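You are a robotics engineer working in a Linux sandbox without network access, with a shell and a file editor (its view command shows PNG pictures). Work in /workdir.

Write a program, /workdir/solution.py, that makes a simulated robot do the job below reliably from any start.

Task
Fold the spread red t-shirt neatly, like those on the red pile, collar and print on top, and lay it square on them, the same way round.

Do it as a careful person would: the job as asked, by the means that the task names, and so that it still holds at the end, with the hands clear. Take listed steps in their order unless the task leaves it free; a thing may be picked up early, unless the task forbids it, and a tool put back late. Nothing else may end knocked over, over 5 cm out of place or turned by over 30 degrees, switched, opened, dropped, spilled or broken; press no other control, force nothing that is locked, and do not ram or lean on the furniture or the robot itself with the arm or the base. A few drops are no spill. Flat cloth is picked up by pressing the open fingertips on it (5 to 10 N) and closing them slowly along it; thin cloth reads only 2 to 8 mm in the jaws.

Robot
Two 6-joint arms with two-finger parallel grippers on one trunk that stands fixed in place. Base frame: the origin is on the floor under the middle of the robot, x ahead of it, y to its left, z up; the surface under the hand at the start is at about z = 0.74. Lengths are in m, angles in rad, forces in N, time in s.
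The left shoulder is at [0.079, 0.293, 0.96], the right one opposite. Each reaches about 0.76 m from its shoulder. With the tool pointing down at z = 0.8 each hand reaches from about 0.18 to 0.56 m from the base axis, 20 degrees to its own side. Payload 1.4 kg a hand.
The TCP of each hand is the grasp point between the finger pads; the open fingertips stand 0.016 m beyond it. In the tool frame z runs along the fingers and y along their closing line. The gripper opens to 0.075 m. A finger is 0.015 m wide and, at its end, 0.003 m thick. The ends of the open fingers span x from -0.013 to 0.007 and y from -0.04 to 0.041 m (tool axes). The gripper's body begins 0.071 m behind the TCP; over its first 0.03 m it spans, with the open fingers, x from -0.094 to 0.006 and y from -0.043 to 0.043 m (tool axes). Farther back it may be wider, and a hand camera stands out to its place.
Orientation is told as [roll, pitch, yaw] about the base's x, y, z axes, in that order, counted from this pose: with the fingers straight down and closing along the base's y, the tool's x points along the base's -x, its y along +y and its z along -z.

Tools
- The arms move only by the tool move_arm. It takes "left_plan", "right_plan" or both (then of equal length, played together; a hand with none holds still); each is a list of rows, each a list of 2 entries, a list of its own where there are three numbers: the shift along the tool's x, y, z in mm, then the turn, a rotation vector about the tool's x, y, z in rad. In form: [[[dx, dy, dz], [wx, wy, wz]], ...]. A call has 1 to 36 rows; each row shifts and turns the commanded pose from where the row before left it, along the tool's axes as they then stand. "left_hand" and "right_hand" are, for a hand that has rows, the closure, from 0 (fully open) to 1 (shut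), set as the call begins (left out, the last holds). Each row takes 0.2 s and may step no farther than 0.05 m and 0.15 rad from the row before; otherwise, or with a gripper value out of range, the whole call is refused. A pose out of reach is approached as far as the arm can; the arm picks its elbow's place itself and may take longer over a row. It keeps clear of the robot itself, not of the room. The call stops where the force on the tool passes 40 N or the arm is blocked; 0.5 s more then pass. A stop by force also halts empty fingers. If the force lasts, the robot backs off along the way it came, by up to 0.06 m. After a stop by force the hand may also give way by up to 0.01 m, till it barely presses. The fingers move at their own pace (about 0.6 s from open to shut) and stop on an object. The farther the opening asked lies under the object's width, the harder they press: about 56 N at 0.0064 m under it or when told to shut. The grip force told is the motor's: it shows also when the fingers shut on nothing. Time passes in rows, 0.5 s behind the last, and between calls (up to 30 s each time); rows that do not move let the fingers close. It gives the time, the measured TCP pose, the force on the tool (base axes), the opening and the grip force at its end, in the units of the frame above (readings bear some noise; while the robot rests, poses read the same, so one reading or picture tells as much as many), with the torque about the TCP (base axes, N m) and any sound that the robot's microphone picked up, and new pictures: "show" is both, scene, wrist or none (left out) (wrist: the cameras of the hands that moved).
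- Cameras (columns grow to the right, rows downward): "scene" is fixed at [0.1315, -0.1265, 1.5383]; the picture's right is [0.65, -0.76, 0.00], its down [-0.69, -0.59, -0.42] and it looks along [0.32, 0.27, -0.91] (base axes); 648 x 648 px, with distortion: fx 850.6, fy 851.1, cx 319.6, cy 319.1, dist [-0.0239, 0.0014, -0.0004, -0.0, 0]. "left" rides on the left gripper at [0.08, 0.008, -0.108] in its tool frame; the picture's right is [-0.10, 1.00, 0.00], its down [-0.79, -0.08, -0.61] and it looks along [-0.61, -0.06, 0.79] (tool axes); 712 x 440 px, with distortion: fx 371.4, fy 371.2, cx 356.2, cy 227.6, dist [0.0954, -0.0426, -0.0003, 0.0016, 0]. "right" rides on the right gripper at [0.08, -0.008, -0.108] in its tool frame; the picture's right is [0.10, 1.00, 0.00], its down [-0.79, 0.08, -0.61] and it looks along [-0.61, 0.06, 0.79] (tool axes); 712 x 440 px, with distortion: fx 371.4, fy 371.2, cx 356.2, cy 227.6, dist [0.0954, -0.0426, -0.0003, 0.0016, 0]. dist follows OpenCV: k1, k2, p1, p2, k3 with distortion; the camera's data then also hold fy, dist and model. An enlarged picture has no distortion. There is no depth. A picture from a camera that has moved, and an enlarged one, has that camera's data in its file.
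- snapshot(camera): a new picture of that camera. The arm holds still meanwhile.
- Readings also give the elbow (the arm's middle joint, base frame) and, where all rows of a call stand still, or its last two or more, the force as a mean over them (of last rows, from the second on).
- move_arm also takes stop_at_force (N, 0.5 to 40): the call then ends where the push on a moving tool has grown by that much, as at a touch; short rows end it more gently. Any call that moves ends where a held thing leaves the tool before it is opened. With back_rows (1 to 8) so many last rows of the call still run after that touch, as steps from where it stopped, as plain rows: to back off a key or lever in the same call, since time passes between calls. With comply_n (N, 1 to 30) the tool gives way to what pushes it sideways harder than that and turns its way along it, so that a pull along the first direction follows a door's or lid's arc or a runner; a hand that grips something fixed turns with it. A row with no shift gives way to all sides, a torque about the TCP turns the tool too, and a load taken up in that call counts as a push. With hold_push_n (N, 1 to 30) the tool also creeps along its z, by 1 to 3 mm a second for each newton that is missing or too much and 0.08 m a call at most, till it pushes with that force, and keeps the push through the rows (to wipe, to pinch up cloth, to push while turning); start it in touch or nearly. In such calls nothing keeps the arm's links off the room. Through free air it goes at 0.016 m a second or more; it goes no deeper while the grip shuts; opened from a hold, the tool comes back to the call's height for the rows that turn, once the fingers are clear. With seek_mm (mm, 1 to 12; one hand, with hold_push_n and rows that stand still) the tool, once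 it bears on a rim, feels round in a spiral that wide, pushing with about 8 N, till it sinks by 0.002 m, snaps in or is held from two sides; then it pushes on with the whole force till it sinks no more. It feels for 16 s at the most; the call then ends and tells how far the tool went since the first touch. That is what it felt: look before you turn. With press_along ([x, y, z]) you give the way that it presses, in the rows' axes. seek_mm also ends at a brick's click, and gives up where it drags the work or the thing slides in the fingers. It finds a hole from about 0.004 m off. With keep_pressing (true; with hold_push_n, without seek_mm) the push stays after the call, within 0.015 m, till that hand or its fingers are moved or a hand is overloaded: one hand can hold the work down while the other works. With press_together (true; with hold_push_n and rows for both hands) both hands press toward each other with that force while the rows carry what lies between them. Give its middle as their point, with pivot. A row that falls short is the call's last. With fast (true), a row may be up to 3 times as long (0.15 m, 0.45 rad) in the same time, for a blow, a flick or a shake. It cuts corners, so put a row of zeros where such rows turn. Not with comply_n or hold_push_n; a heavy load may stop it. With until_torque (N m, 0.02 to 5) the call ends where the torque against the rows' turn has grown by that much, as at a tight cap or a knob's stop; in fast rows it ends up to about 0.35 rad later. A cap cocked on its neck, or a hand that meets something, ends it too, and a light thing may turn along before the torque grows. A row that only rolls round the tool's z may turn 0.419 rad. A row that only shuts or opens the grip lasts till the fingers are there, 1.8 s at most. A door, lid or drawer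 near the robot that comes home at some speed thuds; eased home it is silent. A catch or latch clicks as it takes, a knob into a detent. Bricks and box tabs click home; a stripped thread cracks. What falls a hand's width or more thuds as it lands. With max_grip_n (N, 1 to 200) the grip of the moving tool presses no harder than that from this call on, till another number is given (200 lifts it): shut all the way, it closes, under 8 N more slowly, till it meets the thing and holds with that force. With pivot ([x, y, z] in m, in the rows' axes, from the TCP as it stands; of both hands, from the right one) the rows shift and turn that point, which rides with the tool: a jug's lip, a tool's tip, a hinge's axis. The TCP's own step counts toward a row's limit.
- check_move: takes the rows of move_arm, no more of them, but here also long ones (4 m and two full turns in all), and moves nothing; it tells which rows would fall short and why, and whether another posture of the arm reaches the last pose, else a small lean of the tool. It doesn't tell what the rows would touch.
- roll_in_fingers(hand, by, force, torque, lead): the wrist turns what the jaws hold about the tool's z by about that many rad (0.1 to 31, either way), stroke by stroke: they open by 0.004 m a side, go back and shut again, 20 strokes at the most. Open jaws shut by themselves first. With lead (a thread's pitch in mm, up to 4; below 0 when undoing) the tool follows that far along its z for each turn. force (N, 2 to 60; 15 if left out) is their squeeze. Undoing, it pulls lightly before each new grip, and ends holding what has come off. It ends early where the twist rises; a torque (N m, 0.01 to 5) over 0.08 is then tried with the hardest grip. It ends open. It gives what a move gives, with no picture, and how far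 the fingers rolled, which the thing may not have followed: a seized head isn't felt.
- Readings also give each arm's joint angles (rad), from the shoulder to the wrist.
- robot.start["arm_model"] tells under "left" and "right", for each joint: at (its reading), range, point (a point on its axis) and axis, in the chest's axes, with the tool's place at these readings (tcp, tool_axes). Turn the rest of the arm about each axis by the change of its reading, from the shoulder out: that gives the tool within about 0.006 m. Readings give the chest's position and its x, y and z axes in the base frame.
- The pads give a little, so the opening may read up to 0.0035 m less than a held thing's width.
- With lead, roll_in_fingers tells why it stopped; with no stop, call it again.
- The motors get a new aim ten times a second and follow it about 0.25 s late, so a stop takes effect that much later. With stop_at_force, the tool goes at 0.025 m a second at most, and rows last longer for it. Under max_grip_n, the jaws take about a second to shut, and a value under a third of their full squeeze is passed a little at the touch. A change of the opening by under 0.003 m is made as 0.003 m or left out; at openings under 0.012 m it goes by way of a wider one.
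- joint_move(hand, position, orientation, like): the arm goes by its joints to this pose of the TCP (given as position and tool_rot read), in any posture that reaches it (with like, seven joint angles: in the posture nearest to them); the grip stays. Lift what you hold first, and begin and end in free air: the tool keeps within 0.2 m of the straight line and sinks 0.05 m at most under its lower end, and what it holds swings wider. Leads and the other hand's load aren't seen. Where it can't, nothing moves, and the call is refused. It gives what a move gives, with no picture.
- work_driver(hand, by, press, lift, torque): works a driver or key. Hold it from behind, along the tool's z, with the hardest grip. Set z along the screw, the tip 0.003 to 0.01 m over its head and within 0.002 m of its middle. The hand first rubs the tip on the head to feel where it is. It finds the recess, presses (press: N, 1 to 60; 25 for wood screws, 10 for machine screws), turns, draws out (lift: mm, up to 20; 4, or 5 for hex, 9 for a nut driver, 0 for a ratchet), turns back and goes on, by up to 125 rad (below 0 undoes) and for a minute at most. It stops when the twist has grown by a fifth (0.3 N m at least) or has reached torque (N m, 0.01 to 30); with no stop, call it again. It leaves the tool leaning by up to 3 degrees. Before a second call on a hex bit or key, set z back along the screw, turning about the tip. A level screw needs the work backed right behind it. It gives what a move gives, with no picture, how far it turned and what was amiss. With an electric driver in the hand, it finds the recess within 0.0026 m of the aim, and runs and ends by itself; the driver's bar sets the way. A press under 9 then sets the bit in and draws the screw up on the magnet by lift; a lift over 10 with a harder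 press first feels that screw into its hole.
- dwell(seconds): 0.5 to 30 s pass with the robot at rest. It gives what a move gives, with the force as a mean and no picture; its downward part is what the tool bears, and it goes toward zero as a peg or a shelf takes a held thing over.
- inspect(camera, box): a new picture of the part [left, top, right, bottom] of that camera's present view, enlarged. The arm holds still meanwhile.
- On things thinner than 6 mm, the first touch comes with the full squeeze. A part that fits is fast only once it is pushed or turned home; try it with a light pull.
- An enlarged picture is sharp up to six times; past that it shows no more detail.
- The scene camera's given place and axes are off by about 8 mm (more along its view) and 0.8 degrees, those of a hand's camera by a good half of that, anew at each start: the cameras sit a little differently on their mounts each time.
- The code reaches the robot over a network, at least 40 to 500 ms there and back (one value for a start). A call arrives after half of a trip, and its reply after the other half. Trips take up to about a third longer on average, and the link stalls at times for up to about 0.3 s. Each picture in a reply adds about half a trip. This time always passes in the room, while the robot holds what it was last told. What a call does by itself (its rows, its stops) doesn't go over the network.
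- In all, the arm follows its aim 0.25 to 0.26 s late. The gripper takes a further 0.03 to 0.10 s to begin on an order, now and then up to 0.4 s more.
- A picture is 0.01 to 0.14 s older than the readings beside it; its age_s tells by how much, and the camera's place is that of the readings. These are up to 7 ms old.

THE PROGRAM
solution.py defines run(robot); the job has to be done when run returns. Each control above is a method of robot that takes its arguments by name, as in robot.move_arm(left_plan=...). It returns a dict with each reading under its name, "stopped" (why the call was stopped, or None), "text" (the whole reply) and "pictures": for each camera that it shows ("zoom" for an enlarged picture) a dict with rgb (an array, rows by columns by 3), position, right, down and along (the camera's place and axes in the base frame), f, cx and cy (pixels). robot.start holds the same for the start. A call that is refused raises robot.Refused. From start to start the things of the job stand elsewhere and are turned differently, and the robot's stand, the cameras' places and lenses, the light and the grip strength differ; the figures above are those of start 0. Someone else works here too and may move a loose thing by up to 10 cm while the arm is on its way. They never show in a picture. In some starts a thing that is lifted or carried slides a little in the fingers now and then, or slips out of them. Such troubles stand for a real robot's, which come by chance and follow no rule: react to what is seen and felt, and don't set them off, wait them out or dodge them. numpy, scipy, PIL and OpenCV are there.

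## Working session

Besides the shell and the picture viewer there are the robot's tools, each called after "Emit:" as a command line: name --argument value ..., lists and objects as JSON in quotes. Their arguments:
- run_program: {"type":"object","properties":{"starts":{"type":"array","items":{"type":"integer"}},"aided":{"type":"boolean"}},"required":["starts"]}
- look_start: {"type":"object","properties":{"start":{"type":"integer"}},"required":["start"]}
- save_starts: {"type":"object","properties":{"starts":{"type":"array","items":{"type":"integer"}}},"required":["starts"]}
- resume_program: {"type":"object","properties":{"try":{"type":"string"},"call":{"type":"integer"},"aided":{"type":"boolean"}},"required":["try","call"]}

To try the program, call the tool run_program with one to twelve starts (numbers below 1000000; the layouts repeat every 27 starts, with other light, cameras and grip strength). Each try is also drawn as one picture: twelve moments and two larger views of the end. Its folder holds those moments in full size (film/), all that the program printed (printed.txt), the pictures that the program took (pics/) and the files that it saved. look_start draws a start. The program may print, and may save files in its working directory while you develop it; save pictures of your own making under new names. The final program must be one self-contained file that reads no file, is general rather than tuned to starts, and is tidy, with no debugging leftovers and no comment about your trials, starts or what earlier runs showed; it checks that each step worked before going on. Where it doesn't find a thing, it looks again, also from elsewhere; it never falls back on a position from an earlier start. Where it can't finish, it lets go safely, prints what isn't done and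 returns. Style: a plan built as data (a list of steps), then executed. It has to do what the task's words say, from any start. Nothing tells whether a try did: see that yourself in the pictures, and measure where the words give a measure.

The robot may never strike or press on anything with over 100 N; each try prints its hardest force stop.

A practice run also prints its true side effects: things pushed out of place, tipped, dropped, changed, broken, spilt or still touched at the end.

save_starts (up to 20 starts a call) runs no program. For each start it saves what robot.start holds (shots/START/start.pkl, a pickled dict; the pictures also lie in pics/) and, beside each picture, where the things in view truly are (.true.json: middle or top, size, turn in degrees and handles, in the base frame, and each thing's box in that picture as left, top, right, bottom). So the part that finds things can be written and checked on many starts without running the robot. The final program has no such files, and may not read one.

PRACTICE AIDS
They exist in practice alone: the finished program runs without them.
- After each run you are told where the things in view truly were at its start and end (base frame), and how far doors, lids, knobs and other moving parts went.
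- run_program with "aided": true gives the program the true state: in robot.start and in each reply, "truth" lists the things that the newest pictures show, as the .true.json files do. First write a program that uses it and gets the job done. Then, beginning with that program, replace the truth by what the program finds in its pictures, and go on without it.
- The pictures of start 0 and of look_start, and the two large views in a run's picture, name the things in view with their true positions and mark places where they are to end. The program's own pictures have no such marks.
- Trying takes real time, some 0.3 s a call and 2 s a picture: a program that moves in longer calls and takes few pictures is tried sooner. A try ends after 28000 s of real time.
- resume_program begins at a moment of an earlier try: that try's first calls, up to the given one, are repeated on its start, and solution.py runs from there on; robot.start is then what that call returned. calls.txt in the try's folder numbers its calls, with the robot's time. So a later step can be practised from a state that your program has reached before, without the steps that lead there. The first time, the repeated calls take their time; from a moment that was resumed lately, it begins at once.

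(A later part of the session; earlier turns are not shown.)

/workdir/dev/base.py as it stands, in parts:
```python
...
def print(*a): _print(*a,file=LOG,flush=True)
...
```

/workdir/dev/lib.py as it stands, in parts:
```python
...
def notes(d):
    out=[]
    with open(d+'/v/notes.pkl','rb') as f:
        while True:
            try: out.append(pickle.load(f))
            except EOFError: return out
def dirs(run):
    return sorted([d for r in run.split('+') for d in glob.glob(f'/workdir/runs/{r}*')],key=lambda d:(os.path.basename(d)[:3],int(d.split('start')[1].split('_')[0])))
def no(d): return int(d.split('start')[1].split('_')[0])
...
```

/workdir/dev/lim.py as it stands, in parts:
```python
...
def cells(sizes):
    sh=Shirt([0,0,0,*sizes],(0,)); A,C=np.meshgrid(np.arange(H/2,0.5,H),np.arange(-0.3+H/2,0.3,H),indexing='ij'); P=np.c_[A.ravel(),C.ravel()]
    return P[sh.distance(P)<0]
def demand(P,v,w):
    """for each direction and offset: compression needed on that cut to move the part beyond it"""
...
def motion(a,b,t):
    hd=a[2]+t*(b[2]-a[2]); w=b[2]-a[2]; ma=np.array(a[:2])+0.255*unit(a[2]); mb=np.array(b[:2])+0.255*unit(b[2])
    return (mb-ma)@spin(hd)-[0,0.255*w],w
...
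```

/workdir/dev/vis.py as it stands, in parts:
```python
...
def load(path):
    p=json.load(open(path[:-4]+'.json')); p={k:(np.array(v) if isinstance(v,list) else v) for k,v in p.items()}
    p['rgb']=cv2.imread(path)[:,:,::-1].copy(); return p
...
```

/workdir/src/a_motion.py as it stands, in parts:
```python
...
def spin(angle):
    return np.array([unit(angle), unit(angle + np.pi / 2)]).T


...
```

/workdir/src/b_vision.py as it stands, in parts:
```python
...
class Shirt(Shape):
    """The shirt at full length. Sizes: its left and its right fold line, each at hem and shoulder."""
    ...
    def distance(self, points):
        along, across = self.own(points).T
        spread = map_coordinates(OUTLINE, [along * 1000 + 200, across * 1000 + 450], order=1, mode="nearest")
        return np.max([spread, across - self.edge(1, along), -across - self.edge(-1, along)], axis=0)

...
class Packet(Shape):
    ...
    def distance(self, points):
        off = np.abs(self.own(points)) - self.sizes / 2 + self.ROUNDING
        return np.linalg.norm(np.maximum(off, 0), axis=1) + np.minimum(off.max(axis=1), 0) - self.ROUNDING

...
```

View /workdir/dev/m.png

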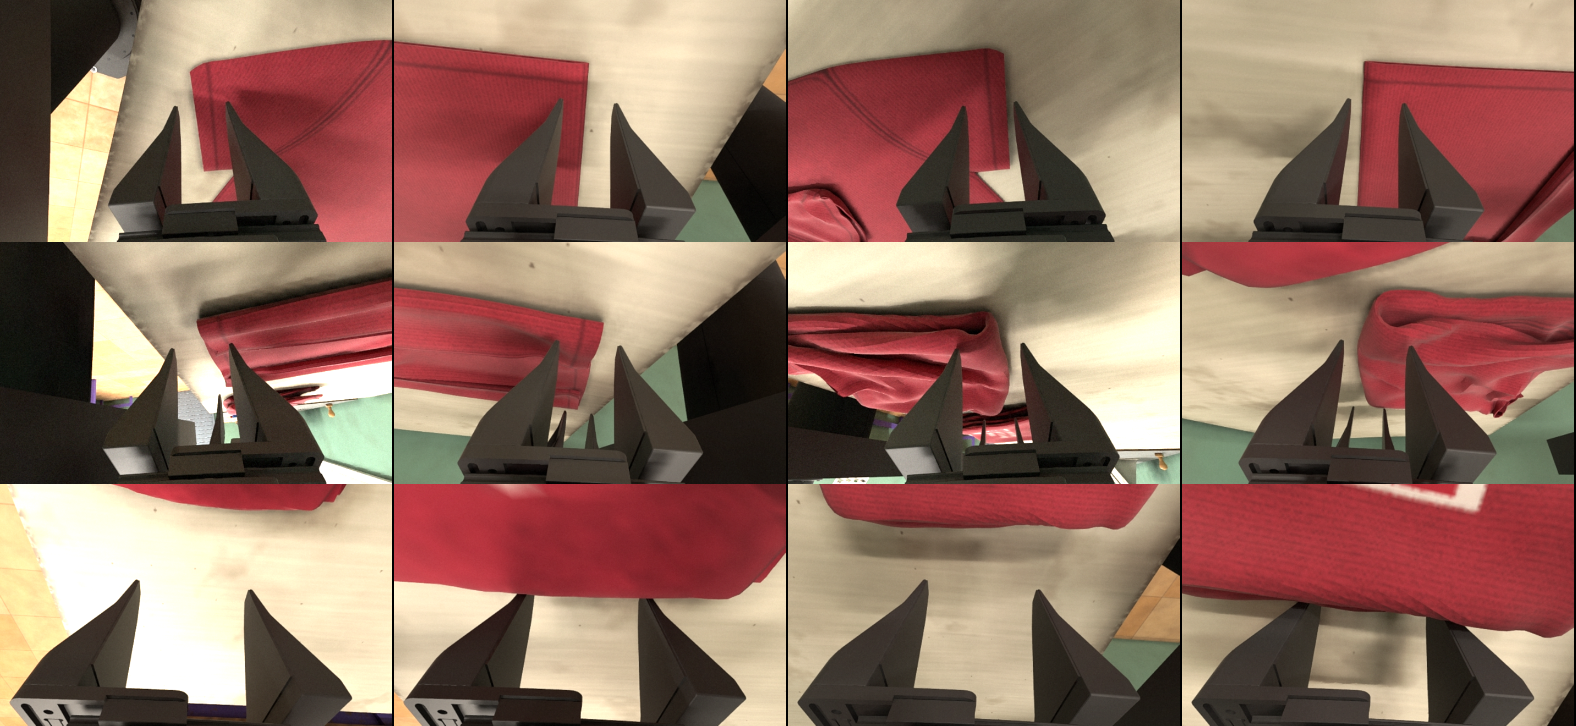

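```bash
cd /workdir && cat > dev/t_lim.py <<'EOF'
from lim import *
import json
np.set_printoptions(precision=2,suppress=True,linewidth=200)
SH=np.array([[0.079,0.293],[0.079,-0.293]])
def seg(p,a,b):
    d=b-a; t=np.clip(((p-a)*d).sum(-1)/(d*d).sum(-1),0,1); return np.linalg.norm(p-a-t[...,None]*d,axis=-1)
def best(sizes,a,b,reach=0.55):
    P=cells(sizes); sh=Shirt([0,0,0,*sizes],(0,)); A,C=np.meshgrid(np.arange(0.025,0.46,0.025),np.arange(-0.25,0.26,0.02)); Q=np.c_[A.ravel(),C.ravel()]; Q=Q[sh.distance(Q)<-0.018]
    W=[Q@spin(p[2]).T+p[:2] for p in(a,b)]
    ok=[np.all([(np.linalg.norm(w-s,axis=1)<reach)&(w[:,0]>0.225) for w in W],0) for s in SH]
    D=np.vstack([demand(P,*motion(a,b,t)) for t in(0.1,0.9)]); D=D[D[:,3]>0.03]
    free=(Q@D[:,:2].T<D[:,2]+0.01).astype(np.float32)
    L,R=np.where(ok[0])[0],np.where(ok[1])[0]
    if not len(L) or not len(R): return 9,None,None
    cost=np.array([(free[l]*free[R]*D[:,3]).max(1) if len(D) else np.zeros(len(R)) for l in L])
    for w in W:
        pl,pr=w[L][:,None]+0*w[R][None],w[R][None]+0*w[L][:,None]
        cross=((pl-SH[0])[...,0]*(pr-SH[0])[...,1]-(pl-SH[0])[...,1]*(pr-SH[0])[...,0]>0)&((pr-SH[1])[...,0]*(pl-SH[1])[...,1]-(pr-SH[1])[...,1]*(pl-SH[1])[...,0]<0)
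        cost[(np.minimum(seg(pl,SH[1],pr),seg(pr,SH[0],pl))<0.11)|(np.linalg.norm(pl-pr,axis=-1)<0.22)|cross]=9
    i,j=np.unravel_index((cost-0.02*np.linalg.norm(Q[L][:,None]-Q[R][None],axis=-1)).argmin(),cost.shape)
    return round(float(cost[i,j]),2),Q[L[i]],Q[R[j]]
def pose(side,hd,x=0.228): return np.r_[np.array([x,side*0.122])-spin(hd)@[0,side*0.182],hd]
if __name__=='__main__':
  for side in(1,-1):
    sizes=(0.107,0.107,1,1) if side>0 else (1,1,0.107,0.107)
    if side>0: print('second slide',[(hd,best(sizes,pose(side,hd*side),pose(-side,0,0.232))) for hd in(0,0.1,0.2,0.3)])
  for n in range(27):
    T=json.load(open(f'/workdir/shots/{n}/pics/000_scene.true.json'))['things']
    t=[t for t in T if 'small' in t['name']][0]; c=np.array(t['own_corners']); hm=(c[0]+c[1])/2; u=np.array(t['neck'])-hm; a=np.r_[hm[:2],np.arctan2(u[1],u[0])]
    print(n,a,'left first',[best((1,)*4,a,pose(1,hd))[0] for hd in(0,0.1,0.2)],'right first',[best((1,)*4,a,pose(-1,-hd))[0] for hd in(0,0.1,0.2)])
EOF
cd dev && time python3 t_lim.py
```

```text
second slide [(0, (0.12, array([0.3 , 0.07]), array([ 0.03, -0.15]))), (0.1, (0.07, array([0.33, 0.07]), array([0.03, 0.01]))), (0.2, (0.06, array([0.33, 0.07]), array([0.03, 0.03]))), (0.3, (0.04, array([0.08, 0.07]), array([ 0.03, -0.15])))]
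0 [ 0.23  0.09 -0.13] left first [0.04, 0.05, 0.17] right first [0.08, 0.09, 0.08]
1 [0.21 0.01 0.19] left first [0.06, 0.08, 0.09] right first [0.12, 0.08, 0.09]
2 [ 0.23 -0.    0.06] left first [0.04, 0.05, 0.13] right first [0.04, 0.09, 0.11]
3 [0.21 0.08 0.04] left first [0.04, 0.05, 0.14] right first [0.07, 0.08, 0.08]
4 [ 0.24  0.18 -0.36] left first [0.05, 0.08, 0.19] right first [0.1, 0.1, 0.09]
5 [ 0.2  -0.05  0.16] left first [0.07, 0.1, 0.13] right first [0.08, 0.11, 0.12]
6 [ 0.22 -0.03  0.11] left first [0.04, 0.07, 0.13] right first [0.04, 0.1, 0.12]
7 [ 0.2  -0.04  0.13] left first [0.07, 0.1, 0.13] right first [0.09, 0.12, 0.12]
8 [ 0.25  0.19 -0.14] left first [0.04, 0.04, 0.08] right first [0.0, 0.03, 0.07]
9 [ 0.26  0.03 -0.02] left first [0.04, 0.04, 0.13] right first [0.04, 0.07, 0.09]
10 [0.22 0.01 0.11] left first [0.05, 0.07, 0.11] right first [0.09, 0.09, 0.09]
11 [ 0.19  0.1  -0.14] left first [0.07, 0.1, 0.15] right first [0.11, 0.11, 0.11]
12 [ 0.24 -0.09  0.21] left first [0.07, 0.09, 0.11] right first [0.04, 0.08, 0.18]
13 [0.17 0.04 0.01] left first [0.07, 0.1, 0.13] right first [0.11, 0.12, 0.12]
14 [ 0.21  0.03 -0.07] left first [0.06, 0.11, 0.13] right first [0.07, 0.11, 0.13]
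15 [ 0.23  0.04 -0.02] left first [0.04, 0.04, 0.15] right first [0.04, 0.08, 0.08]
16 [0.19 0.02 0.05] left first [0.07, 0.09, 0.13] right first [0.11, 0.11, 0.11]
17 [0.23 0.12 0.05] left first [0.07, 0.07, 0.09] right first [0.07, 0.08, 0.11]
18 [ 0.24 -0.01  0.16] left first [0.07, 0.07, 0.15] right first [0.04, 0.12, 0.14]
19 [ 0.21  0.05 -0.15] left first [0.07, 0.11, 0.13] right first [0.07, 0.1, 0.13]
20 [0.23 0.06 0.09] left first [0.04, 0.04, 0.1] right first [0.03, 0.07, 0.06]
21 [ 0.2  -0.02  0.03] left first [0.07, 0.11, 0.13] right first [0.06, 0.1, 0.13]
22 [ 0.21 -0.02 -0.23] left first [0.08, 0.08, 0.09] right first [0.07, 0.08, 0.08]
23 [ 0.23  0.05 -0.05] left first [0.04, 0.05, 0.19] right first [0.04, 0.11, 0.1]
24 [ 0.27 -0.14  0.08] left first [0.07, 0.07, 0.07] right first [0.07, 0.07, 0.07]
25 [ 0.23 -0.08  0.03] left first [0.0, 0.07, 0.07] right first [0.04, 0.04, 0.11]
26 [ 0.2   0.1  -0.03] left first [0.04, 0.07, 0.16] right first [0.09, 0.09, 0.09]
real	0m16.858s
user	0m17.634s
sys	0m0.051s
```

```bash
cd /workdir/dev && python3 - <<'EOF'
from lib import *
np.set_printoptions(precision=3,suppress=True,linewidth=200)
for d in dirs('018'):
    cur=None; out=''
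    for nt in notes(d):
        if nt['what'].startswith('==='): cur=nt['what']; out+=' ||' if 'side in' in cur else ''; continue
        if 'side in' in cur and nt['what'] in('line','look'):
            v=nt['shapes'][0][1]; s=v[3:5] if 'near' in cur else v[5:7]
            if s[0]<0.5: out+=f" {nt['what'][:2]}{(s*1000).round().astype(int)}"
    print(no(d),out)
EOF
cd ..; grep -h -B3 "pinched" runs/018_start{1,5,2}/log.txt | grep -B2 -A1 "g0.0 " | grep -v "hold_push_n=6 press_along=[^]]*] l" | sed 's/press_along=\[[^]]*\]//' | cut -c1-220 | head -20
```

```text
0  || li[112 109] li[106 109] lo[105 106] || li[119 109] li[103 106] lo[102 105]
1  || li[120 113] li[104 107] lo[106 106] || li[115 112] li[101 112] lo[101 109]
2  || li[114  99] li[108 100] lo[114  95] || li[115 111] li[115 117] lo[111 120]
3  || li[126 111] li[ 97 111] lo[100 111] || li[115 115] li[106 107] lo[112 108]
4  || li[105 105] lo[102 102] ||
5  || li[113 114] li[105 108] lo[105 106] || li[116 114] li[109 108] lo[106 107]
8  || li[109 109] li[106 111] lo[106 109] || li[120 105] li[117 104] lo[115 107]
13  || li[117 116] li[104 103] lo[105 107] || li[116 111] li[125 118] lo[131 114]
17  || li[118  97] li[116  97] lo[109 100] || li[124 128] li[109 128] lo[107 122]
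21  || li[122 109] li[108 106] lo[106 105] || li[117 106] li[103 111] lo[ 96 109]
22  ||
24  ||
  * pinched 0.9579 {'left': array([0.377, 0.256]), 'right': array([0.021, 0.156])} shirt [ 0.478 -0.204  1.529  1.     1.     1.     1.   ]
--
  * pinched 0.6742 {'left': array([0.388, 0.247]), 'right': array([0.024, 0.163])} shirt [ 0.485 -0.208  1.562  1.     1.     1.     1.   ]
--
  * pinched 0.6101 {'left': array([ 0.353, -0.251]), 'right': array([ 0.026, -0.171])} shirt [ 0.315 -0.14   1.569  0.105  0.105  1.     1.   ]
--
  * pinched 0.8618 {'left': array([0.379, 0.259]), 'right': array([0.023, 0.163])} shirt [ 0.481 -0.218  1.511  1.     1.     1.     1.   ]
--
  * pinched 0.8766 {'left': array([-0.115, -0.083]), 'right': array([-0.107,  0.074])} shirt [0.381 0.142 2.745 0.233 0.206]
--
  * pinched 0.8889 {'left': array([-0.109, -0.081]), 'right': array([-0.106,  0.073])} shirt [0.386 0.143 2.797 0.232 0.206]
--
  * pinched 0.8839 {'left': array([-0.124, -0.083]), 'right': array([-0.103,  0.078])} shirt [0.384 0.146 2.885 0.227 0.206]
```

```bash
cd /workdir && ls && wc -l src/*.py dev/*.py && cat src/a_motion.py
```

```text
dev
mk.sh
pics
runs
shots
solution.py
src
start0
   302 src/a_motion.py
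   273 src/b_vision.py
   319 src/c_job.py
    62 dev/acts.py
    89 dev/base.py
    52 dev/cal.py
    29 dev/cal2.py
    26 dev/devlib.py
    15 dev/e1.py
     8 dev/e10.py
    15 dev/e2.py
    25 dev/e3.py
    27 dev/e4.py
    29 dev/e5.py
    24 dev/e6.py
    23 dev/e7.py
    10 dev/e8.py
    15 dev/e9.py
    43 dev/fem.py
    63 dev/fitcol.py
    14 dev/fr.py
    34 dev/kin.py
    47 dev/lib.py
    37 dev/lim.py
    37 dev/mock.py
    31 dev/mock2.py
    14 dev/mont.py
   263 dev/motion.py
   261 dev/old_job.py
    11 dev/short.py
    23 dev/stage.py
    17 dev/t_cal.py
    30 dev/t_lim.py
    11 dev/t_pile.py
    18 dev/t_plan.py
    14 dev/t_tips.py
    28 dev/t_track.py
    23 dev/t_track2.py
    26 dev/t_x.py
    17 dev/tops.py
    25 dev/vis.py
    53 dev/wrap.py
  2483 total
import numpy as np
import cv2
from scipy.ndimage import map_coordinates
from scipy.spatial.transform import Rotation

HANDS = ("left", "right")
TABLE_Z = 0.74
MAX_GAP = 0.075
TIP = np.array([-0.003, 0.0, 0.016])        # middle of the fingertips, in tool axes
DOWN = np.diag([-1.0, 1.0, -1.0])           # tool axes with the fingers straight down
PLATE_FRONT, PLATE_LOW, PLATE_TOP = 0.165, 0.80, 0.868   # the plate that carries the arms
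LAG = np.tile([0.003, 0.010, 0.007, 0.004, 0.005, 0.004], 2)   # by which friction holds each joint back

# Balls that cover an arm: link (upper arm, forearm, wrist, hand), centre in its axes, radius.
BALLS = [(0, .13, 0, 0, .04), (0, .26, 0, 0, .055),
         (1, .077, 0, .02, .037), (1, .14, 0, .035, .04), (1, .2, 0, 0, .035),
         (2, .005, 0, 0, .048), (2, .04, 0, -.08, .03), (2, .071, 0, -.075, .037),
         (2, .046, 0, -.006, .03),
         (3, -.046, 0, -.152, .035), (3, -.046, 0, -.115, .032),
         (3, -.08, .032, -.084, .02), (3, -.08, -.032, -.084, .02),
         (3, -.008, .028, -.08, .018), (3, -.008, -.028, -.08, .018),
         (3, .085, 0, -.108, .02), (3, .035, 0, -.12, .01),
         (3, 0, .025, -.04, .014), (3, 0, -.025, -.04, .014), (3, 0, 0, 0, .015)]
RADII = np.array([ball[4] for ball in BALLS])
BULKY = slice(0, 17)                        # all but the fingers


class Failure(Exception):
    """A step could not be done."""


def turn(vector):
    return Rotation.from_rotvec(vector).as_matrix()


def turn_vector(matrix):
    return Rotation.from_matrix(matrix).as_rotvec()


def wrap(angle):
    return (angle + np.pi) % (2 * np.pi) - np.pi


def unit(angle):
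    return np.array([np.cos(angle), np.sin(angle)])


def spin(angle):
    return np.array([unit(angle), unit(angle + np.pi / 2)]).T


def attitude(R):
    """Yaw of the closing line, its slope (lean), and the tool's tilt about it."""
    return np.stack([np.arctan2(-R[..., 0, 1], R[..., 1, 1]),
                     np.arcsin(np.clip(R[..., 2, 1], -1, 1)),
                     np.arctan2(-R[..., 2, 0], -R[..., 2, 2])], -1)


# ---------------------------------------------------------------- moving the arms

class Goal:
    """Where the fingertips are wanted, in which attitude, and how much each part matters."""

    def __init__(self, place, z, yaw=0.0, lean=0.0, tilt=0.0, care=(1.0, 1.0, 1.0), firm=1.0):
        self.tip = np.array([place[0], place[1], z], float)
        self.angles = np.array([yaw, lean, tilt], float)
        self.care = np.array(care, float)
        self.firm = firm


class Arm:
    """Forward kinematics of one arm, for many postures at once."""

    JOINTS = [0, 1, 3, 4, 5, 6]

    def __init__(self, model, chest):
        self.at, self.range, point, axis = (np.array(model[key], float)[self.JOINTS]
                                            for key in ("at", "range", "point", "axis"))
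        self.point = point + chest
        axis /= np.linalg.norm(axis, axis=1)[:, None]
        self.cross = np.array([np.cross(np.eye(3), a) for a in axis])
        self.tcp = np.array(model["tcp"]) + chest
        self.axes = Rotation.from_matrix(np.array(model["tool_axes"]).T).as_matrix()
        self.offset = np.zeros(6)           # what the true joint angles have over their readings
        p, pitch = self.point, axis[3]
        frames = []
        for origin, x in ((p[1], p[2] - p[1]), (p[2], p[3] - p[2]),
                          (p[3], axis[4] * np.sign(axis[4] @ (p[4] - p[3])))):
            x = x / np.linalg.norm(x)
            frames.append((origin, np.c_[x, pitch, np.cross(x, pitch)]))
        frames.append((self.tcp, self.axes))
        self.balls = np.array([frames[b[0]][0] + frames[b[0]][1] @ b[1:4] for b in BALLS])
        self.ball_joint = np.array([(1, 2, 3, 5)[b[0]] for b in BALLS])

    def place(self, postures):
        """Fingertips, tool axes and ball centres for each row of joint angles."""
        n = len(postures)
        R, t = np.tile(np.eye(3), (n, 1, 1)), np.zeros((n, 3))
        balls = np.empty((n, len(BALLS), 3))
        for i, K in enumerate(self.cross):
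            a = (postures[:, i] - self.at[i])[:, None, None]
            Q = np.eye(3) + np.sin(a) * K + (1 - np.cos(a)) * (K @ K)
            t = t + np.einsum("nij,nj->ni", R, self.point[i] - Q @ self.point[i])
            R = R @ Q
            mine = self.ball_joint == i
            balls[:, mine] = np.einsum("nij,kj->nki", R, self.balls[mine]) + t[:, None]
        return R @ (self.tcp + self.axes @ TIP) + t, R @ self.axes, balls

    def pose(self, joints):
        tip, R, _ = self.place(joints[None])
        return tip[0], R[0]


class Planner:
    """Finds postures of both arms that meet their goals and keep clear of everything else."""

    def __init__(self, start):
        chest = np.array(start["chest position"])
        self.arms = {h: Arm(start["arm_model"][h], chest) for h in HANDS}
        self.obstacles = []                 # boxes as (middle, half size)

    @staticmethod
    def joints(q, hand):
        return q[..., :6] if hand == "left" else q[..., 6:]

    def pose(self, q, hand):
        """Where the fingertips truly are at these readings, and the tool's axes."""
        arm = self.arms[hand]
        return arm.pose(self.joints(q, hand) + arm.offset)

    def _misfit(self, q, goals, before, stay):
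        parts, balls = [stay * (q - before)], []
        for hand, arm in self.arms.items():
            joints = self.joints(q, hand)
            tip, R, centres = arm.place(joints + arm.offset)
            balls.append(centres)
            goal = goals.get(hand)
            if goal is None:
                parts.append(300 * (joints - self.joints(before, hand)))
                continue
            parts += [400 * goal.firm * (tip - goal.tip), goal.care * wrap(attitude(R) - goal.angles)]
            slack = np.minimum(joints - arm.range[:, 0], arm.range[:, 1] - joints)
            parts.append(40 * np.minimum(slack - 0.1, 0))
            parts.append([1.5, 10] * np.minimum(joints[:, 2:3] - [1.0, 0.62], 0))
            x, z = centres[:, 2:, 0], centres[:, 2:, 2]
            off = np.stack([x - PLATE_FRONT, np.maximum(z - PLATE_TOP, PLATE_LOW - z)], -1)
            parts.append(200 * np.minimum(self._outside(off) - RADII[2:] - 0.015, 0))
            parts.append(200 * np.minimum(centres[:, BULKY, 2] - RADII[BULKY] - TABLE_Z - 0.02, 0))
            for middle, half in self.obstacles:
                off = np.abs(centres[:, BULKY] - middle) - half
                parts.append(200 * np.minimum(self._outside(off) - RADII[BULKY] - 0.012, 0))
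        apart = np.linalg.norm(balls[0][:, :, None] - balls[1][:, None], axis=-1)
        apart = apart - RADII[:, None] - RADII[None]
        parts.append(200 * np.minimum(apart.min(axis=2) - 0.035, 0))
        return np.hstack(parts)

    @staticmethod
    def _outside(off):
        return np.linalg.norm(np.maximum(off, 0), axis=-1) + np.minimum(off.max(axis=-1), 0)

    def solve(self, goals, before, stay=0.3):
        """The twelve joint angles, near those before, that fit the goals best."""
        q, damping = before.copy(), 1.0
        for _ in range(60):
            r = self._misfit(np.vstack([q, q + 1e-5 * np.eye(12)]), goals, before, stay)
            J = (r[1:] - r[0]).T / 1e-5
            tries = damping * np.array([0.03, 0.3, 3.0, 30.0, 300.0, 3000.0])
            steps = np.array([np.linalg.solve(J.T @ J + d * np.eye(12), -J.T @ r[0]) for d in tries])
            steps *= np.minimum(1, 0.3 / (np.abs(steps).max(axis=1, keepdims=True) + 1e-12))
            costs = (self._misfit(q + steps, goals, before, stay) ** 2).sum(axis=1)
            best = costs.argmin()
            if costs[best] > r[0] @ r[0] - 1e-5:
                break
            q, damping = q + steps[best], float(np.clip(tries[best], 0.1, 1e3))
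        return q

    def route(self, waypoints, q, stride):
        """Postures along straight lines through the waypoints (each a goal for the same hands)."""
        postures, last = [], None
        for goals in waypoints:
            here = {h: self.pose(q, h) for h in goals}
            begin = {h: last[h].angles if last else attitude(here[h][1]) for h in goals}
            count = max(max(np.linalg.norm(g.tip - here[h][0]) / stride,
                            abs(g.angles[0] - begin[h][0]) / 0.3,
                            np.linalg.norm(g.angles[1:] - begin[h][1:]) / 0.14) for h, g in goals.items())
            count = max(1, int(np.ceil(count - 0.05)))
            for i in range(1, count + 1):
                s = i / count
                between = {h: Goal((1 - s) * here[h][0] + s * g.tip, (1 - s) * here[h][0][2] + s * g.tip[2],
                                   *(begin[h] + s * (g.angles - begin[h])), care=g.care, firm=g.firm)
                           for h, g in goals.items()}
                q = self.solve(between, q, stay=0.3 if i < count else 0.1)
                postures.append(q)
            last = goals
        return postures


class Body:
    """Moves the real arms along planned routes and keeps the latest readings."""

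    def __init__(self, robot):
        self.robot = robot
        self.reading = robot.start
        self.planner = Planner(robot.start)
        self.way = np.zeros(12)             # the way that each joint moved last
        self.aim = {h: self.commanded(self.posture(), h) for h in HANDS}

    def posture(self):
        return np.concatenate([np.array(self.reading[h + "_joint angles"])[Arm.JOINTS] for h in HANDS])

    def commanded(self, q, hand):
        """The TCP and tool axes that the robot reckons for these joint angles."""
        tip, R = self.planner.arms[hand].pose(self.planner.joints(q, hand))
        return tip - R @ TIP, R

    def pose(self, hand):
        return self.planner.pose(self.posture(), hand)

    def tip(self, hand):
        return self.pose(hand)[0]

    def gap(self, hand):
        return self.reading[hand + "_finger_gap"]

    def here(self, hand, shift=(0, 0), rise=0.0, **options):
        """A goal at, or near, where the hand is now."""
        tip, R = self.pose(hand)
        return Goal(tip[:2] + shift, tip[2] + rise, *attitude(R), **options)

    def send(self, rows, gaps=None, **options):
        """One call of move_arm. Tells whether it ran to its end."""
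        for hand, gap in (gaps or {}).items():
            options[hand + "_hand"] = float(np.clip(1 - gap / MAX_GAP, 0, 1))
        self.reading = self.robot.move_arm(**{h + "_plan": r for h, r in rows.items()}, **options)
        done = not self.reading["stopped"] and "out of reach" not in self.reading["text"]
        for hand in rows:
            p, R = self.aim[hand]
            if done and "hold_push_n" in options:
                way = R @ options.get("press_along", [0, 0, 1])
                self.aim[hand] = p + way * ((self.commanded(self.posture(), hand)[0] - p) @ way + 0.003), R
            else:
                (p1, R1), gain = self.commanded(self.posture() + LAG * self.way, hand), 0.6 if done else 1.0
                self.aim[hand] = p + gain * (p1 - p), R @ turn(gain * turn_vector(R.T @ R1))
        return done

    def wait(self, hands, count=1, **options):
        return self.send({h: [[[0, 0, 0], [0, 0, 0]]] * count for h in hands}, **options)

    def play(self, poses, show="none", **options):
        """Commands equally long lists of (TCP, axes), one for each moving hand."""
        rows, ends = {h: [] for h in poses}, []
        now = {h: self.aim[h] for h in poses}
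        for step in zip(*poses.values()):
            step = dict(zip(poses, step))
            shift = {h: p - now[h][0] for h, (p, R) in step.items()}
            twist = {h: turn_vector(now[h][1].T @ R) for h, (p, R) in step.items()}
            count = int(max(max(np.linalg.norm(shift[h]) / 0.049, np.linalg.norm(twist[h]) / 0.148)
                            for h in step)) + 1
            for i in range(count):
                ends.append({})
                for h in step:
                    p, R = now[h]
                    rows[h].append([(1000 * (R @ turn(twist[h] * i / count)).T @ shift[h] / count).tolist(),
                                    (twist[h] / count).tolist()])
                    ends[-1][h] = p + shift[h] * (i + 1) / count, R @ turn(twist[h] * (i + 1) / count)
            now = step
        for i in range(0, len(ends), 36):
            self.aim.update(ends[i:i + 36][-1])
            if not self.send({h: r[i:i + 36] for h, r in rows.items()},
                             show=show if i + 36 >= len(ends) else "none", **options):
                return False
        return True

    def move(self, waypoints, stride=0.045, **options):
        """Goes through the waypoints, leading each joint by its lag. Tells whether it got through."""
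        if isinstance(waypoints, dict):
            waypoints = [waypoints]
        last, poses = self.posture(), {h: [] for h in waypoints[0]}
        for q in self.planner.route(waypoints, last, stride):
            self.way = np.clip(self.way + (q - last) / 0.004, -1, 1)
            last = q
            for hand in poses:
                poses[hand].append(self.commanded(q + LAG * self.way, hand))
        return self.play(poses, **options)

    def shove(self, waypoints, stride, **options):
        """Like move, for hands that bear on something: what the command is ahead of them stays."""
        first = self.posture()
        postures = self.planner.route(waypoints, first, stride)
        poses = {}
        for hand in waypoints[0]:
            (p0, R0), (p, R) = self.commanded(first, hand), self.aim[hand]
            poses[hand] = [(pi + p - p0, R @ R0.T @ Ri) for pi, Ri in (self.commanded(q, hand) for q in postures)]
        return self.play(poses, **options)

    def settle(self, goals, within=0.003, **options):
        """Makes up for what the soft joints leave short of these goals. Tells what is left."""
        for tried in range(3):
            error = max(np.linalg.norm(g.tip - self.tip(h)) for h, g in goals.items())
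            if error < within * (1 + tried / 2) or tried == 2:
                return error
            self.move(goals, **options)
```

```bash
cd /workdir && cat src/b_vision.py
```

```text
# ---------------------------------------------------------------- shapes

# Half of the spread shirt's outline, as (along, across) from the middle of the hem.
HALF_OUTLINE = np.array([(0, .182), (.29, .182), (.275, .219), (.375, .278), (.452, .148),
                         (.485, .066), (.498, .057), (.487, .03), (.484, 0)])
SHOULDER = 0.47                             # from the hem to where a side fold meets the shoulder
OPEN = 1.0                                  # stands for a fold line that is not there yet


def outline_distances():
    """A map of the signed distance to the spread shirt's outline, in steps of 1 mm."""
    corners = np.vstack([HALF_OUTLINE, HALF_OUTLINE[-2::-1] * [1, -1]]) + [0.2, 0.45]
    inside = cv2.fillPoly(np.zeros((900, 900), np.uint8), [np.int32(corners[:, ::-1] * 1000)], 1)
    depth = [cv2.distanceTransform(m, cv2.DIST_L2, cv2.DIST_MASK_PRECISE) for m in (1 - inside, inside)]
    return cv2.GaussianBlur(depth[0] - depth[1], (0, 0), 1.0) / 1000


OUTLINE = outline_distances()


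class Shape:
    """Something flat that lies on the table: place, heading and sizes in one vector, and its heights."""

    def __init__(self, values, heights):
        self.values = np.array(values, float)
        self.heights = heights

    @property
    def heading(self):
        return self.values[2]

    @property
    def sizes(self):
        return self.values[3:]

    def at(self, along, across=0.0):
        return self.values[:2] + spin(self.heading) @ [along, across]

    def own(self, points):
        return (points - self.values[:2]) @ spin(self.heading)

    def changed(self, values):
        return type(self)(values, self.heights)

    def moved(self, middle, heading):
        """The same shape with its middle and heading as given."""
        return self.changed([*(middle - self.MIDDLE * unit(heading)), heading, *self.sizes])

    @property
    def middle(self):
        return self.at(self.MIDDLE)


class Shirt(Shape):
    """The shirt at full length. Sizes: its left and its right fold line, each at hem and shoulder."""

    MIDDLE = 0.255

    def edge(self, side, along):
        """How far from the centre line that side is folded."""
        hem, shoulder = self.sizes[:2] if side > 0 else self.sizes[2:]
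        return hem + (shoulder - hem) * along / SHOULDER

    def distance(self, points):
        along, across = self.own(points).T
        spread = map_coordinates(OUTLINE, [along * 1000 + 200, across * 1000 + 450], order=1, mode="nearest")
        return np.max([spread, across - self.edge(1, along), -across - self.edge(-1, along)], axis=0)

    def spread(self):
        return np.where(self.sizes < OPEN / 2, 0.01, 0.0)


class Packet(Shape):
    """A folded shirt or a pile of them, headed toward the collar. Sizes: length and width."""

    MIDDLE = 0.0
    ROUNDING = 0.01

    def distance(self, points):
        off = np.abs(self.own(points)) - self.sizes / 2 + self.ROUNDING
        return np.linalg.norm(np.maximum(off, 0), axis=1) + np.minimum(off.max(axis=1), 0) - self.ROUNDING

    def spread(self):
        return np.full(2, 0.015)


# ---------------------------------------------------------------- seeing

CELL = 0.005
GRID = np.stack(np.meshgrid(np.arange(-0.1, 1.1, CELL), np.arange(-1.0, 0.8, CELL), indexing="ij"), -1)


def fit(misfit, guess, spread, weight, scales=(0.02, 0.008, 0.004, 0.003)):
    """Robust least squares: the values, each within about its spread of the guess, of least misfit."""
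    free = np.diag(spread)[spread > 0]
    x = np.zeros(len(free))
    for scale in scales:
        for _ in range(3):
            r = misfit(guess + x @ free)
            J = np.array([misfit(guess + x @ free + 0.01 * step) - r for step in free]).T / 0.01
            w = weight * scale ** 2 / (scale ** 2 + r ** 2) ** 2
            x -= np.linalg.solve(J.T @ (w[:, None] * J) + np.eye(len(x)), J.T @ (w * r) + x)
    return guess + x @ free


class View:
    """One picture: where it shows red cloth and bare table, and the sight lines along their border."""

    def __init__(self, eyes, name, picture, q):
        self.eyes, self.name, self.q = eyes, name, q
        self.told = np.array(picture["position"]), np.array([picture[k] for k in ("right", "down", "along")]).T
        self.lens = np.array([[picture["f"], 0, picture["cx"]],
                              [0, picture.get("fy", picture["f"]), picture["cy"]], [0, 0, 1]])
        self.distortion = np.array(picture.get("dist", np.zeros(5)), float)
        colour = cv2.GaussianBlur(np.float32(picture["rgb"]), (0, 0), 1.0)
        red, green = colour[..., 0], colour[..., 1]
        cloth = cv2.morphologyEx(np.uint8((red - green) / (red + 8) > 0.36), cv2.MORPH_OPEN, np.ones((3, 3)))
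        borders = [c for c in cv2.findContours(cloth, cv2.RETR_EXTERNAL, cv2.CHAIN_APPROX_NONE)[0] if len(c) > 60]
        filled = cv2.drawContours(np.zeros_like(cloth), borders, -1, 1, cv2.FILLED)
        free = self._clear_of_arms(cloth.shape)
        bright = green > 0.5 * np.percentile(green[cloth == 0], 80)
        table = np.uint8(bright & (filled == 0) & free)
        self.kind = np.float32(filled & free) - table
        self.printed = np.float32(bright & (filled > cloth) & free)
        beside_table = cv2.dilate(cv2.erode(table, np.ones((3, 3))), np.ones((9, 9))) & free
        beside_table[:2] = beside_table[-2:] = beside_table[:, :2] = beside_table[:, -2:] = 0
        pixels = np.vstack([c[:, 0] for c in borders] + [np.zeros((1, 2), int)])
        pixels = pixels[beside_table[pixels[:, 1], pixels[:, 0]] > 0][::5]
        self.lines = np.ones((len(pixels), 3))
        if len(pixels):
            self.lines[:, :2] = cv2.undistortPoints(np.float64(pixels[:, None]), self.lens, self.distortion)[:, 0]

    def _clear_of_arms(self, size):
        free = np.ones(size, np.uint8)
        for hand, arm in self.eyes.planner.arms.items():
            if hand != self.name:
                balls = arm.place((Planner.joints(self.q, hand) + arm.offset)[None])[2][0]
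                pixels, depths = self.project(balls)
                for pixel, depth, radius in zip(pixels, depths, RADII):
                    if depth > 0.05 and np.abs(pixel).max() < 2000:
                        cv2.circle(free, np.int32(pixel).tolist(), int(self.lens[0, 0] * (radius + 0.025) / depth), 0, -1)
        return free > 0

    def camera(self, errors=None):
        """The camera's true place and axes, given the errors of its mount and of its arm's joints."""
        errors = self.eyes.errors[self.name] if errors is None else errors
        place, axes = self.told
        if self.name == "scene":
            return place + errors[:3], turn(errors[3:6]) @ axes
        joints = Planner.joints(self.q, self.name)
        tips, (told, true), _ = self.eyes.planner.arms[self.name].place(np.array([joints, joints + errors[6:]]))
        return tips[1] + true @ (told.T @ (place - tips[0]) + errors[:3]), true @ turn(errors[3:6]) @ told.T @ axes

    def project(self, points):
        place, axes = self.camera()
        x, y, depth = np.moveaxis((points - place) @ axes, -1, 0)
        x, y = x / np.maximum(depth, 1e-3), y / np.maximum(depth, 1e-3)
        r2 = np.minimum(x * x + y * y, 1.6)
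        gain = 1 + self.distortion[0] * r2 + self.distortion[1] * r2 ** 2
        return np.stack([x * gain, y * gain], -1) * self.lens.diagonal()[:2] + self.lens[:2, 2], depth

    def from_above(self, image, z):
        """What the image holds for each cell of the grid, taken to lie at that height."""
        pixels = np.float32(np.clip(self.project(np.dstack([GRID, np.full(GRID.shape[:2], z)]))[0], -9999, 9999))
        return cv2.remap(image, pixels[..., 0], pixels[..., 1], cv2.INTER_NEAREST)

    def border(self, heights, errors=None):
        """Where the border's sight lines cross each of these heights."""
        place, axes = self.camera(errors)
        lines = self.lines @ axes.T
        slope = lines[:, :2] / np.minimum(lines[:, 2:], -0.05)
        return np.array([place[:2] + slope * (z - place[2]) for z in heights])


def clearance(shape, border):
    """By how much each sight line passes the shape; below zero where it cuts into it."""
    return shape.distance(border.reshape(-1, 2)).reshape(border.shape[:2]).min(axis=0)


class Eyes:
    """Calibrates the three cameras and both arms, and finds shapes in their pictures."""

    # Place and turn of a camera on its mount; for a hand also the offsets of its arm's joints.
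    SCENE_SPREAD = np.array([0.009] * 3 + [0.012] * 3)
    HAND_SPREAD = np.array([0.004] * 3 + [0.006] * 3 + [0.01, 0.025, 0.03, 0.05, 0.05, 0.08])

    def __init__(self, body):
        self.body, self.planner = body, body.planner
        self.errors = {"scene": np.zeros(6), "left": np.zeros(12), "right": np.zeros(12)}

    def views(self):
        """The pictures that came with the latest reading."""
        return [View(self, name, picture, self.body.posture())
                for name, picture in self.body.reading["pictures"].items()]

    def search(self, views, expected, reach, swing, others=()):
        """The shape at the place and heading, this near to the expected, that covers the red best."""
        seen = np.sign(sum(v.from_above(v.kind, np.mean(expected.heights)) * (2 if v.name == "scene" else 1)
                           for v in views))
        for other in others:
            seen[other.distance(GRID.reshape(-1, 2)).reshape(seen.shape) < 0.025] = 0
        half = 70
        patch = (np.stack(np.indices((2 * half + 1,) * 2), -1).reshape(-1, 2) - half) * CELL
        middles = GRID[half:-half, half:-half]
        best = (-np.inf, None)
        for heading in expected.heading + np.arange(-swing, swing + 0.01, 0.08):
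            distance = expected.moved(np.zeros(2), heading).distance(patch).reshape(2 * half + 1, -1)
            score = cv2.matchTemplate(seen, np.float32(np.where(distance < 0, 1, -1.0 * (distance < 0.02))), cv2.TM_CCORR)
            away = np.linalg.norm(middles - expected.middle, axis=-1)
            score = np.where(away < reach, score - 50 * away, -np.inf)
            cell = np.unravel_index(score.argmax(), score.shape)
            best = max(best, (score[cell], expected.moved(middles[cell], heading)), key=lambda pair: pair[0])
        return best[1]

    def border(self, views, shape, others=(), within=0.05, focus=None):
        """The border lines that may belong to the shape, and how much each one counts."""
        borders, weights = [], []
        for view in views:
            border = view.border(shape.heights)
            near = np.abs(clearance(shape, border))
            mine = near < within
            for other in others:
                mine &= near < np.abs(clearance(other, view.border(other.heights)))
            if focus is not None:
                mine &= np.linalg.norm(border[0] - focus[0], axis=1) < focus[1]
            place = view.camera()[0]
            slant = np.linalg.norm(border[0] - place[:2], axis=1) / (place[2] - TABLE_Z)
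            borders.append(border[:, mine])
            weights.append(((0.3 if view.name == "scene" else 0.1) / (1 + slant ** 4))[mine])
        return np.concatenate(borders, axis=1), np.concatenate(weights)

    def refine(self, views, shape, others=(), spread=None, **options):
        """The shape fitted to the borders in the pictures, and the share of them that it meets."""
        border, weights = self.border(views, shape, others, **options)
        if weights.sum() < 3:
            return shape, 0.0
        spread = np.r_[0.03, 0.03, 0.1, shape.spread()] if spread is None else spread
        shape = shape.changed(fit(lambda v: clearance(shape.changed(v), border), shape.values, spread, weights))
        return shape, weights @ (np.abs(clearance(shape, border)) < 0.008) / weights.sum()

    def calibrate(self, views, shirt, others):
        """Finds the errors of cameras and joints with which all views of the spread shirt agree."""
        parts = {"scene": slice(3, 9), "left": slice(9, 21), "right": slice(21, 33)}
        spread = np.r_[0.05, 0.05, 0.1, self.SCENE_SPREAD, self.HAND_SPREAD, self.HAND_SPREAD]
        mine, weights = [], []
        for view in views:
            border = view.border(shirt.heights)
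            near = np.abs(clearance(shirt, border))
            keep = (near < 0.08) & (np.linalg.norm(border[0] - view.camera()[0][:2], axis=1) < 0.65)
            for other in others:
                keep &= near < np.abs(clearance(other, view.border(other.heights)))
            mine.append(keep)
            weights.append(np.full(keep.sum(), 0.3 if view.name == "scene" else 0.1))
        borders = {}

        def misfits(values):
            moved = shirt.changed([*values[:3], *shirt.sizes])
            for i, view in enumerate(views):
                errors = values[parts[view.name]]
                key = (i, errors.tobytes())
                if key not in borders:
                    borders[key] = view.border(shirt.heights, errors)[:, mine[i]]
                yield clearance(moved, borders[key])

        values = fit(lambda v: np.concatenate(list(misfits(v))), np.r_[shirt.values[:3], np.zeros(30)],
                     spread, np.concatenate(weights), scales=(0.04, 0.02, 0.008, 0.004))
        self.errors = {name: values[part] for name, part in parts.items()}
        for hand, arm in self.planner.arms.items():
            arm.offset = self.errors[hand][6:]
        worst = max(np.median(np.abs(m)) for m in misfits(values) if len(m) > 20)
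        return shirt.changed([*values[:3], *shirt.sizes]), worst
```

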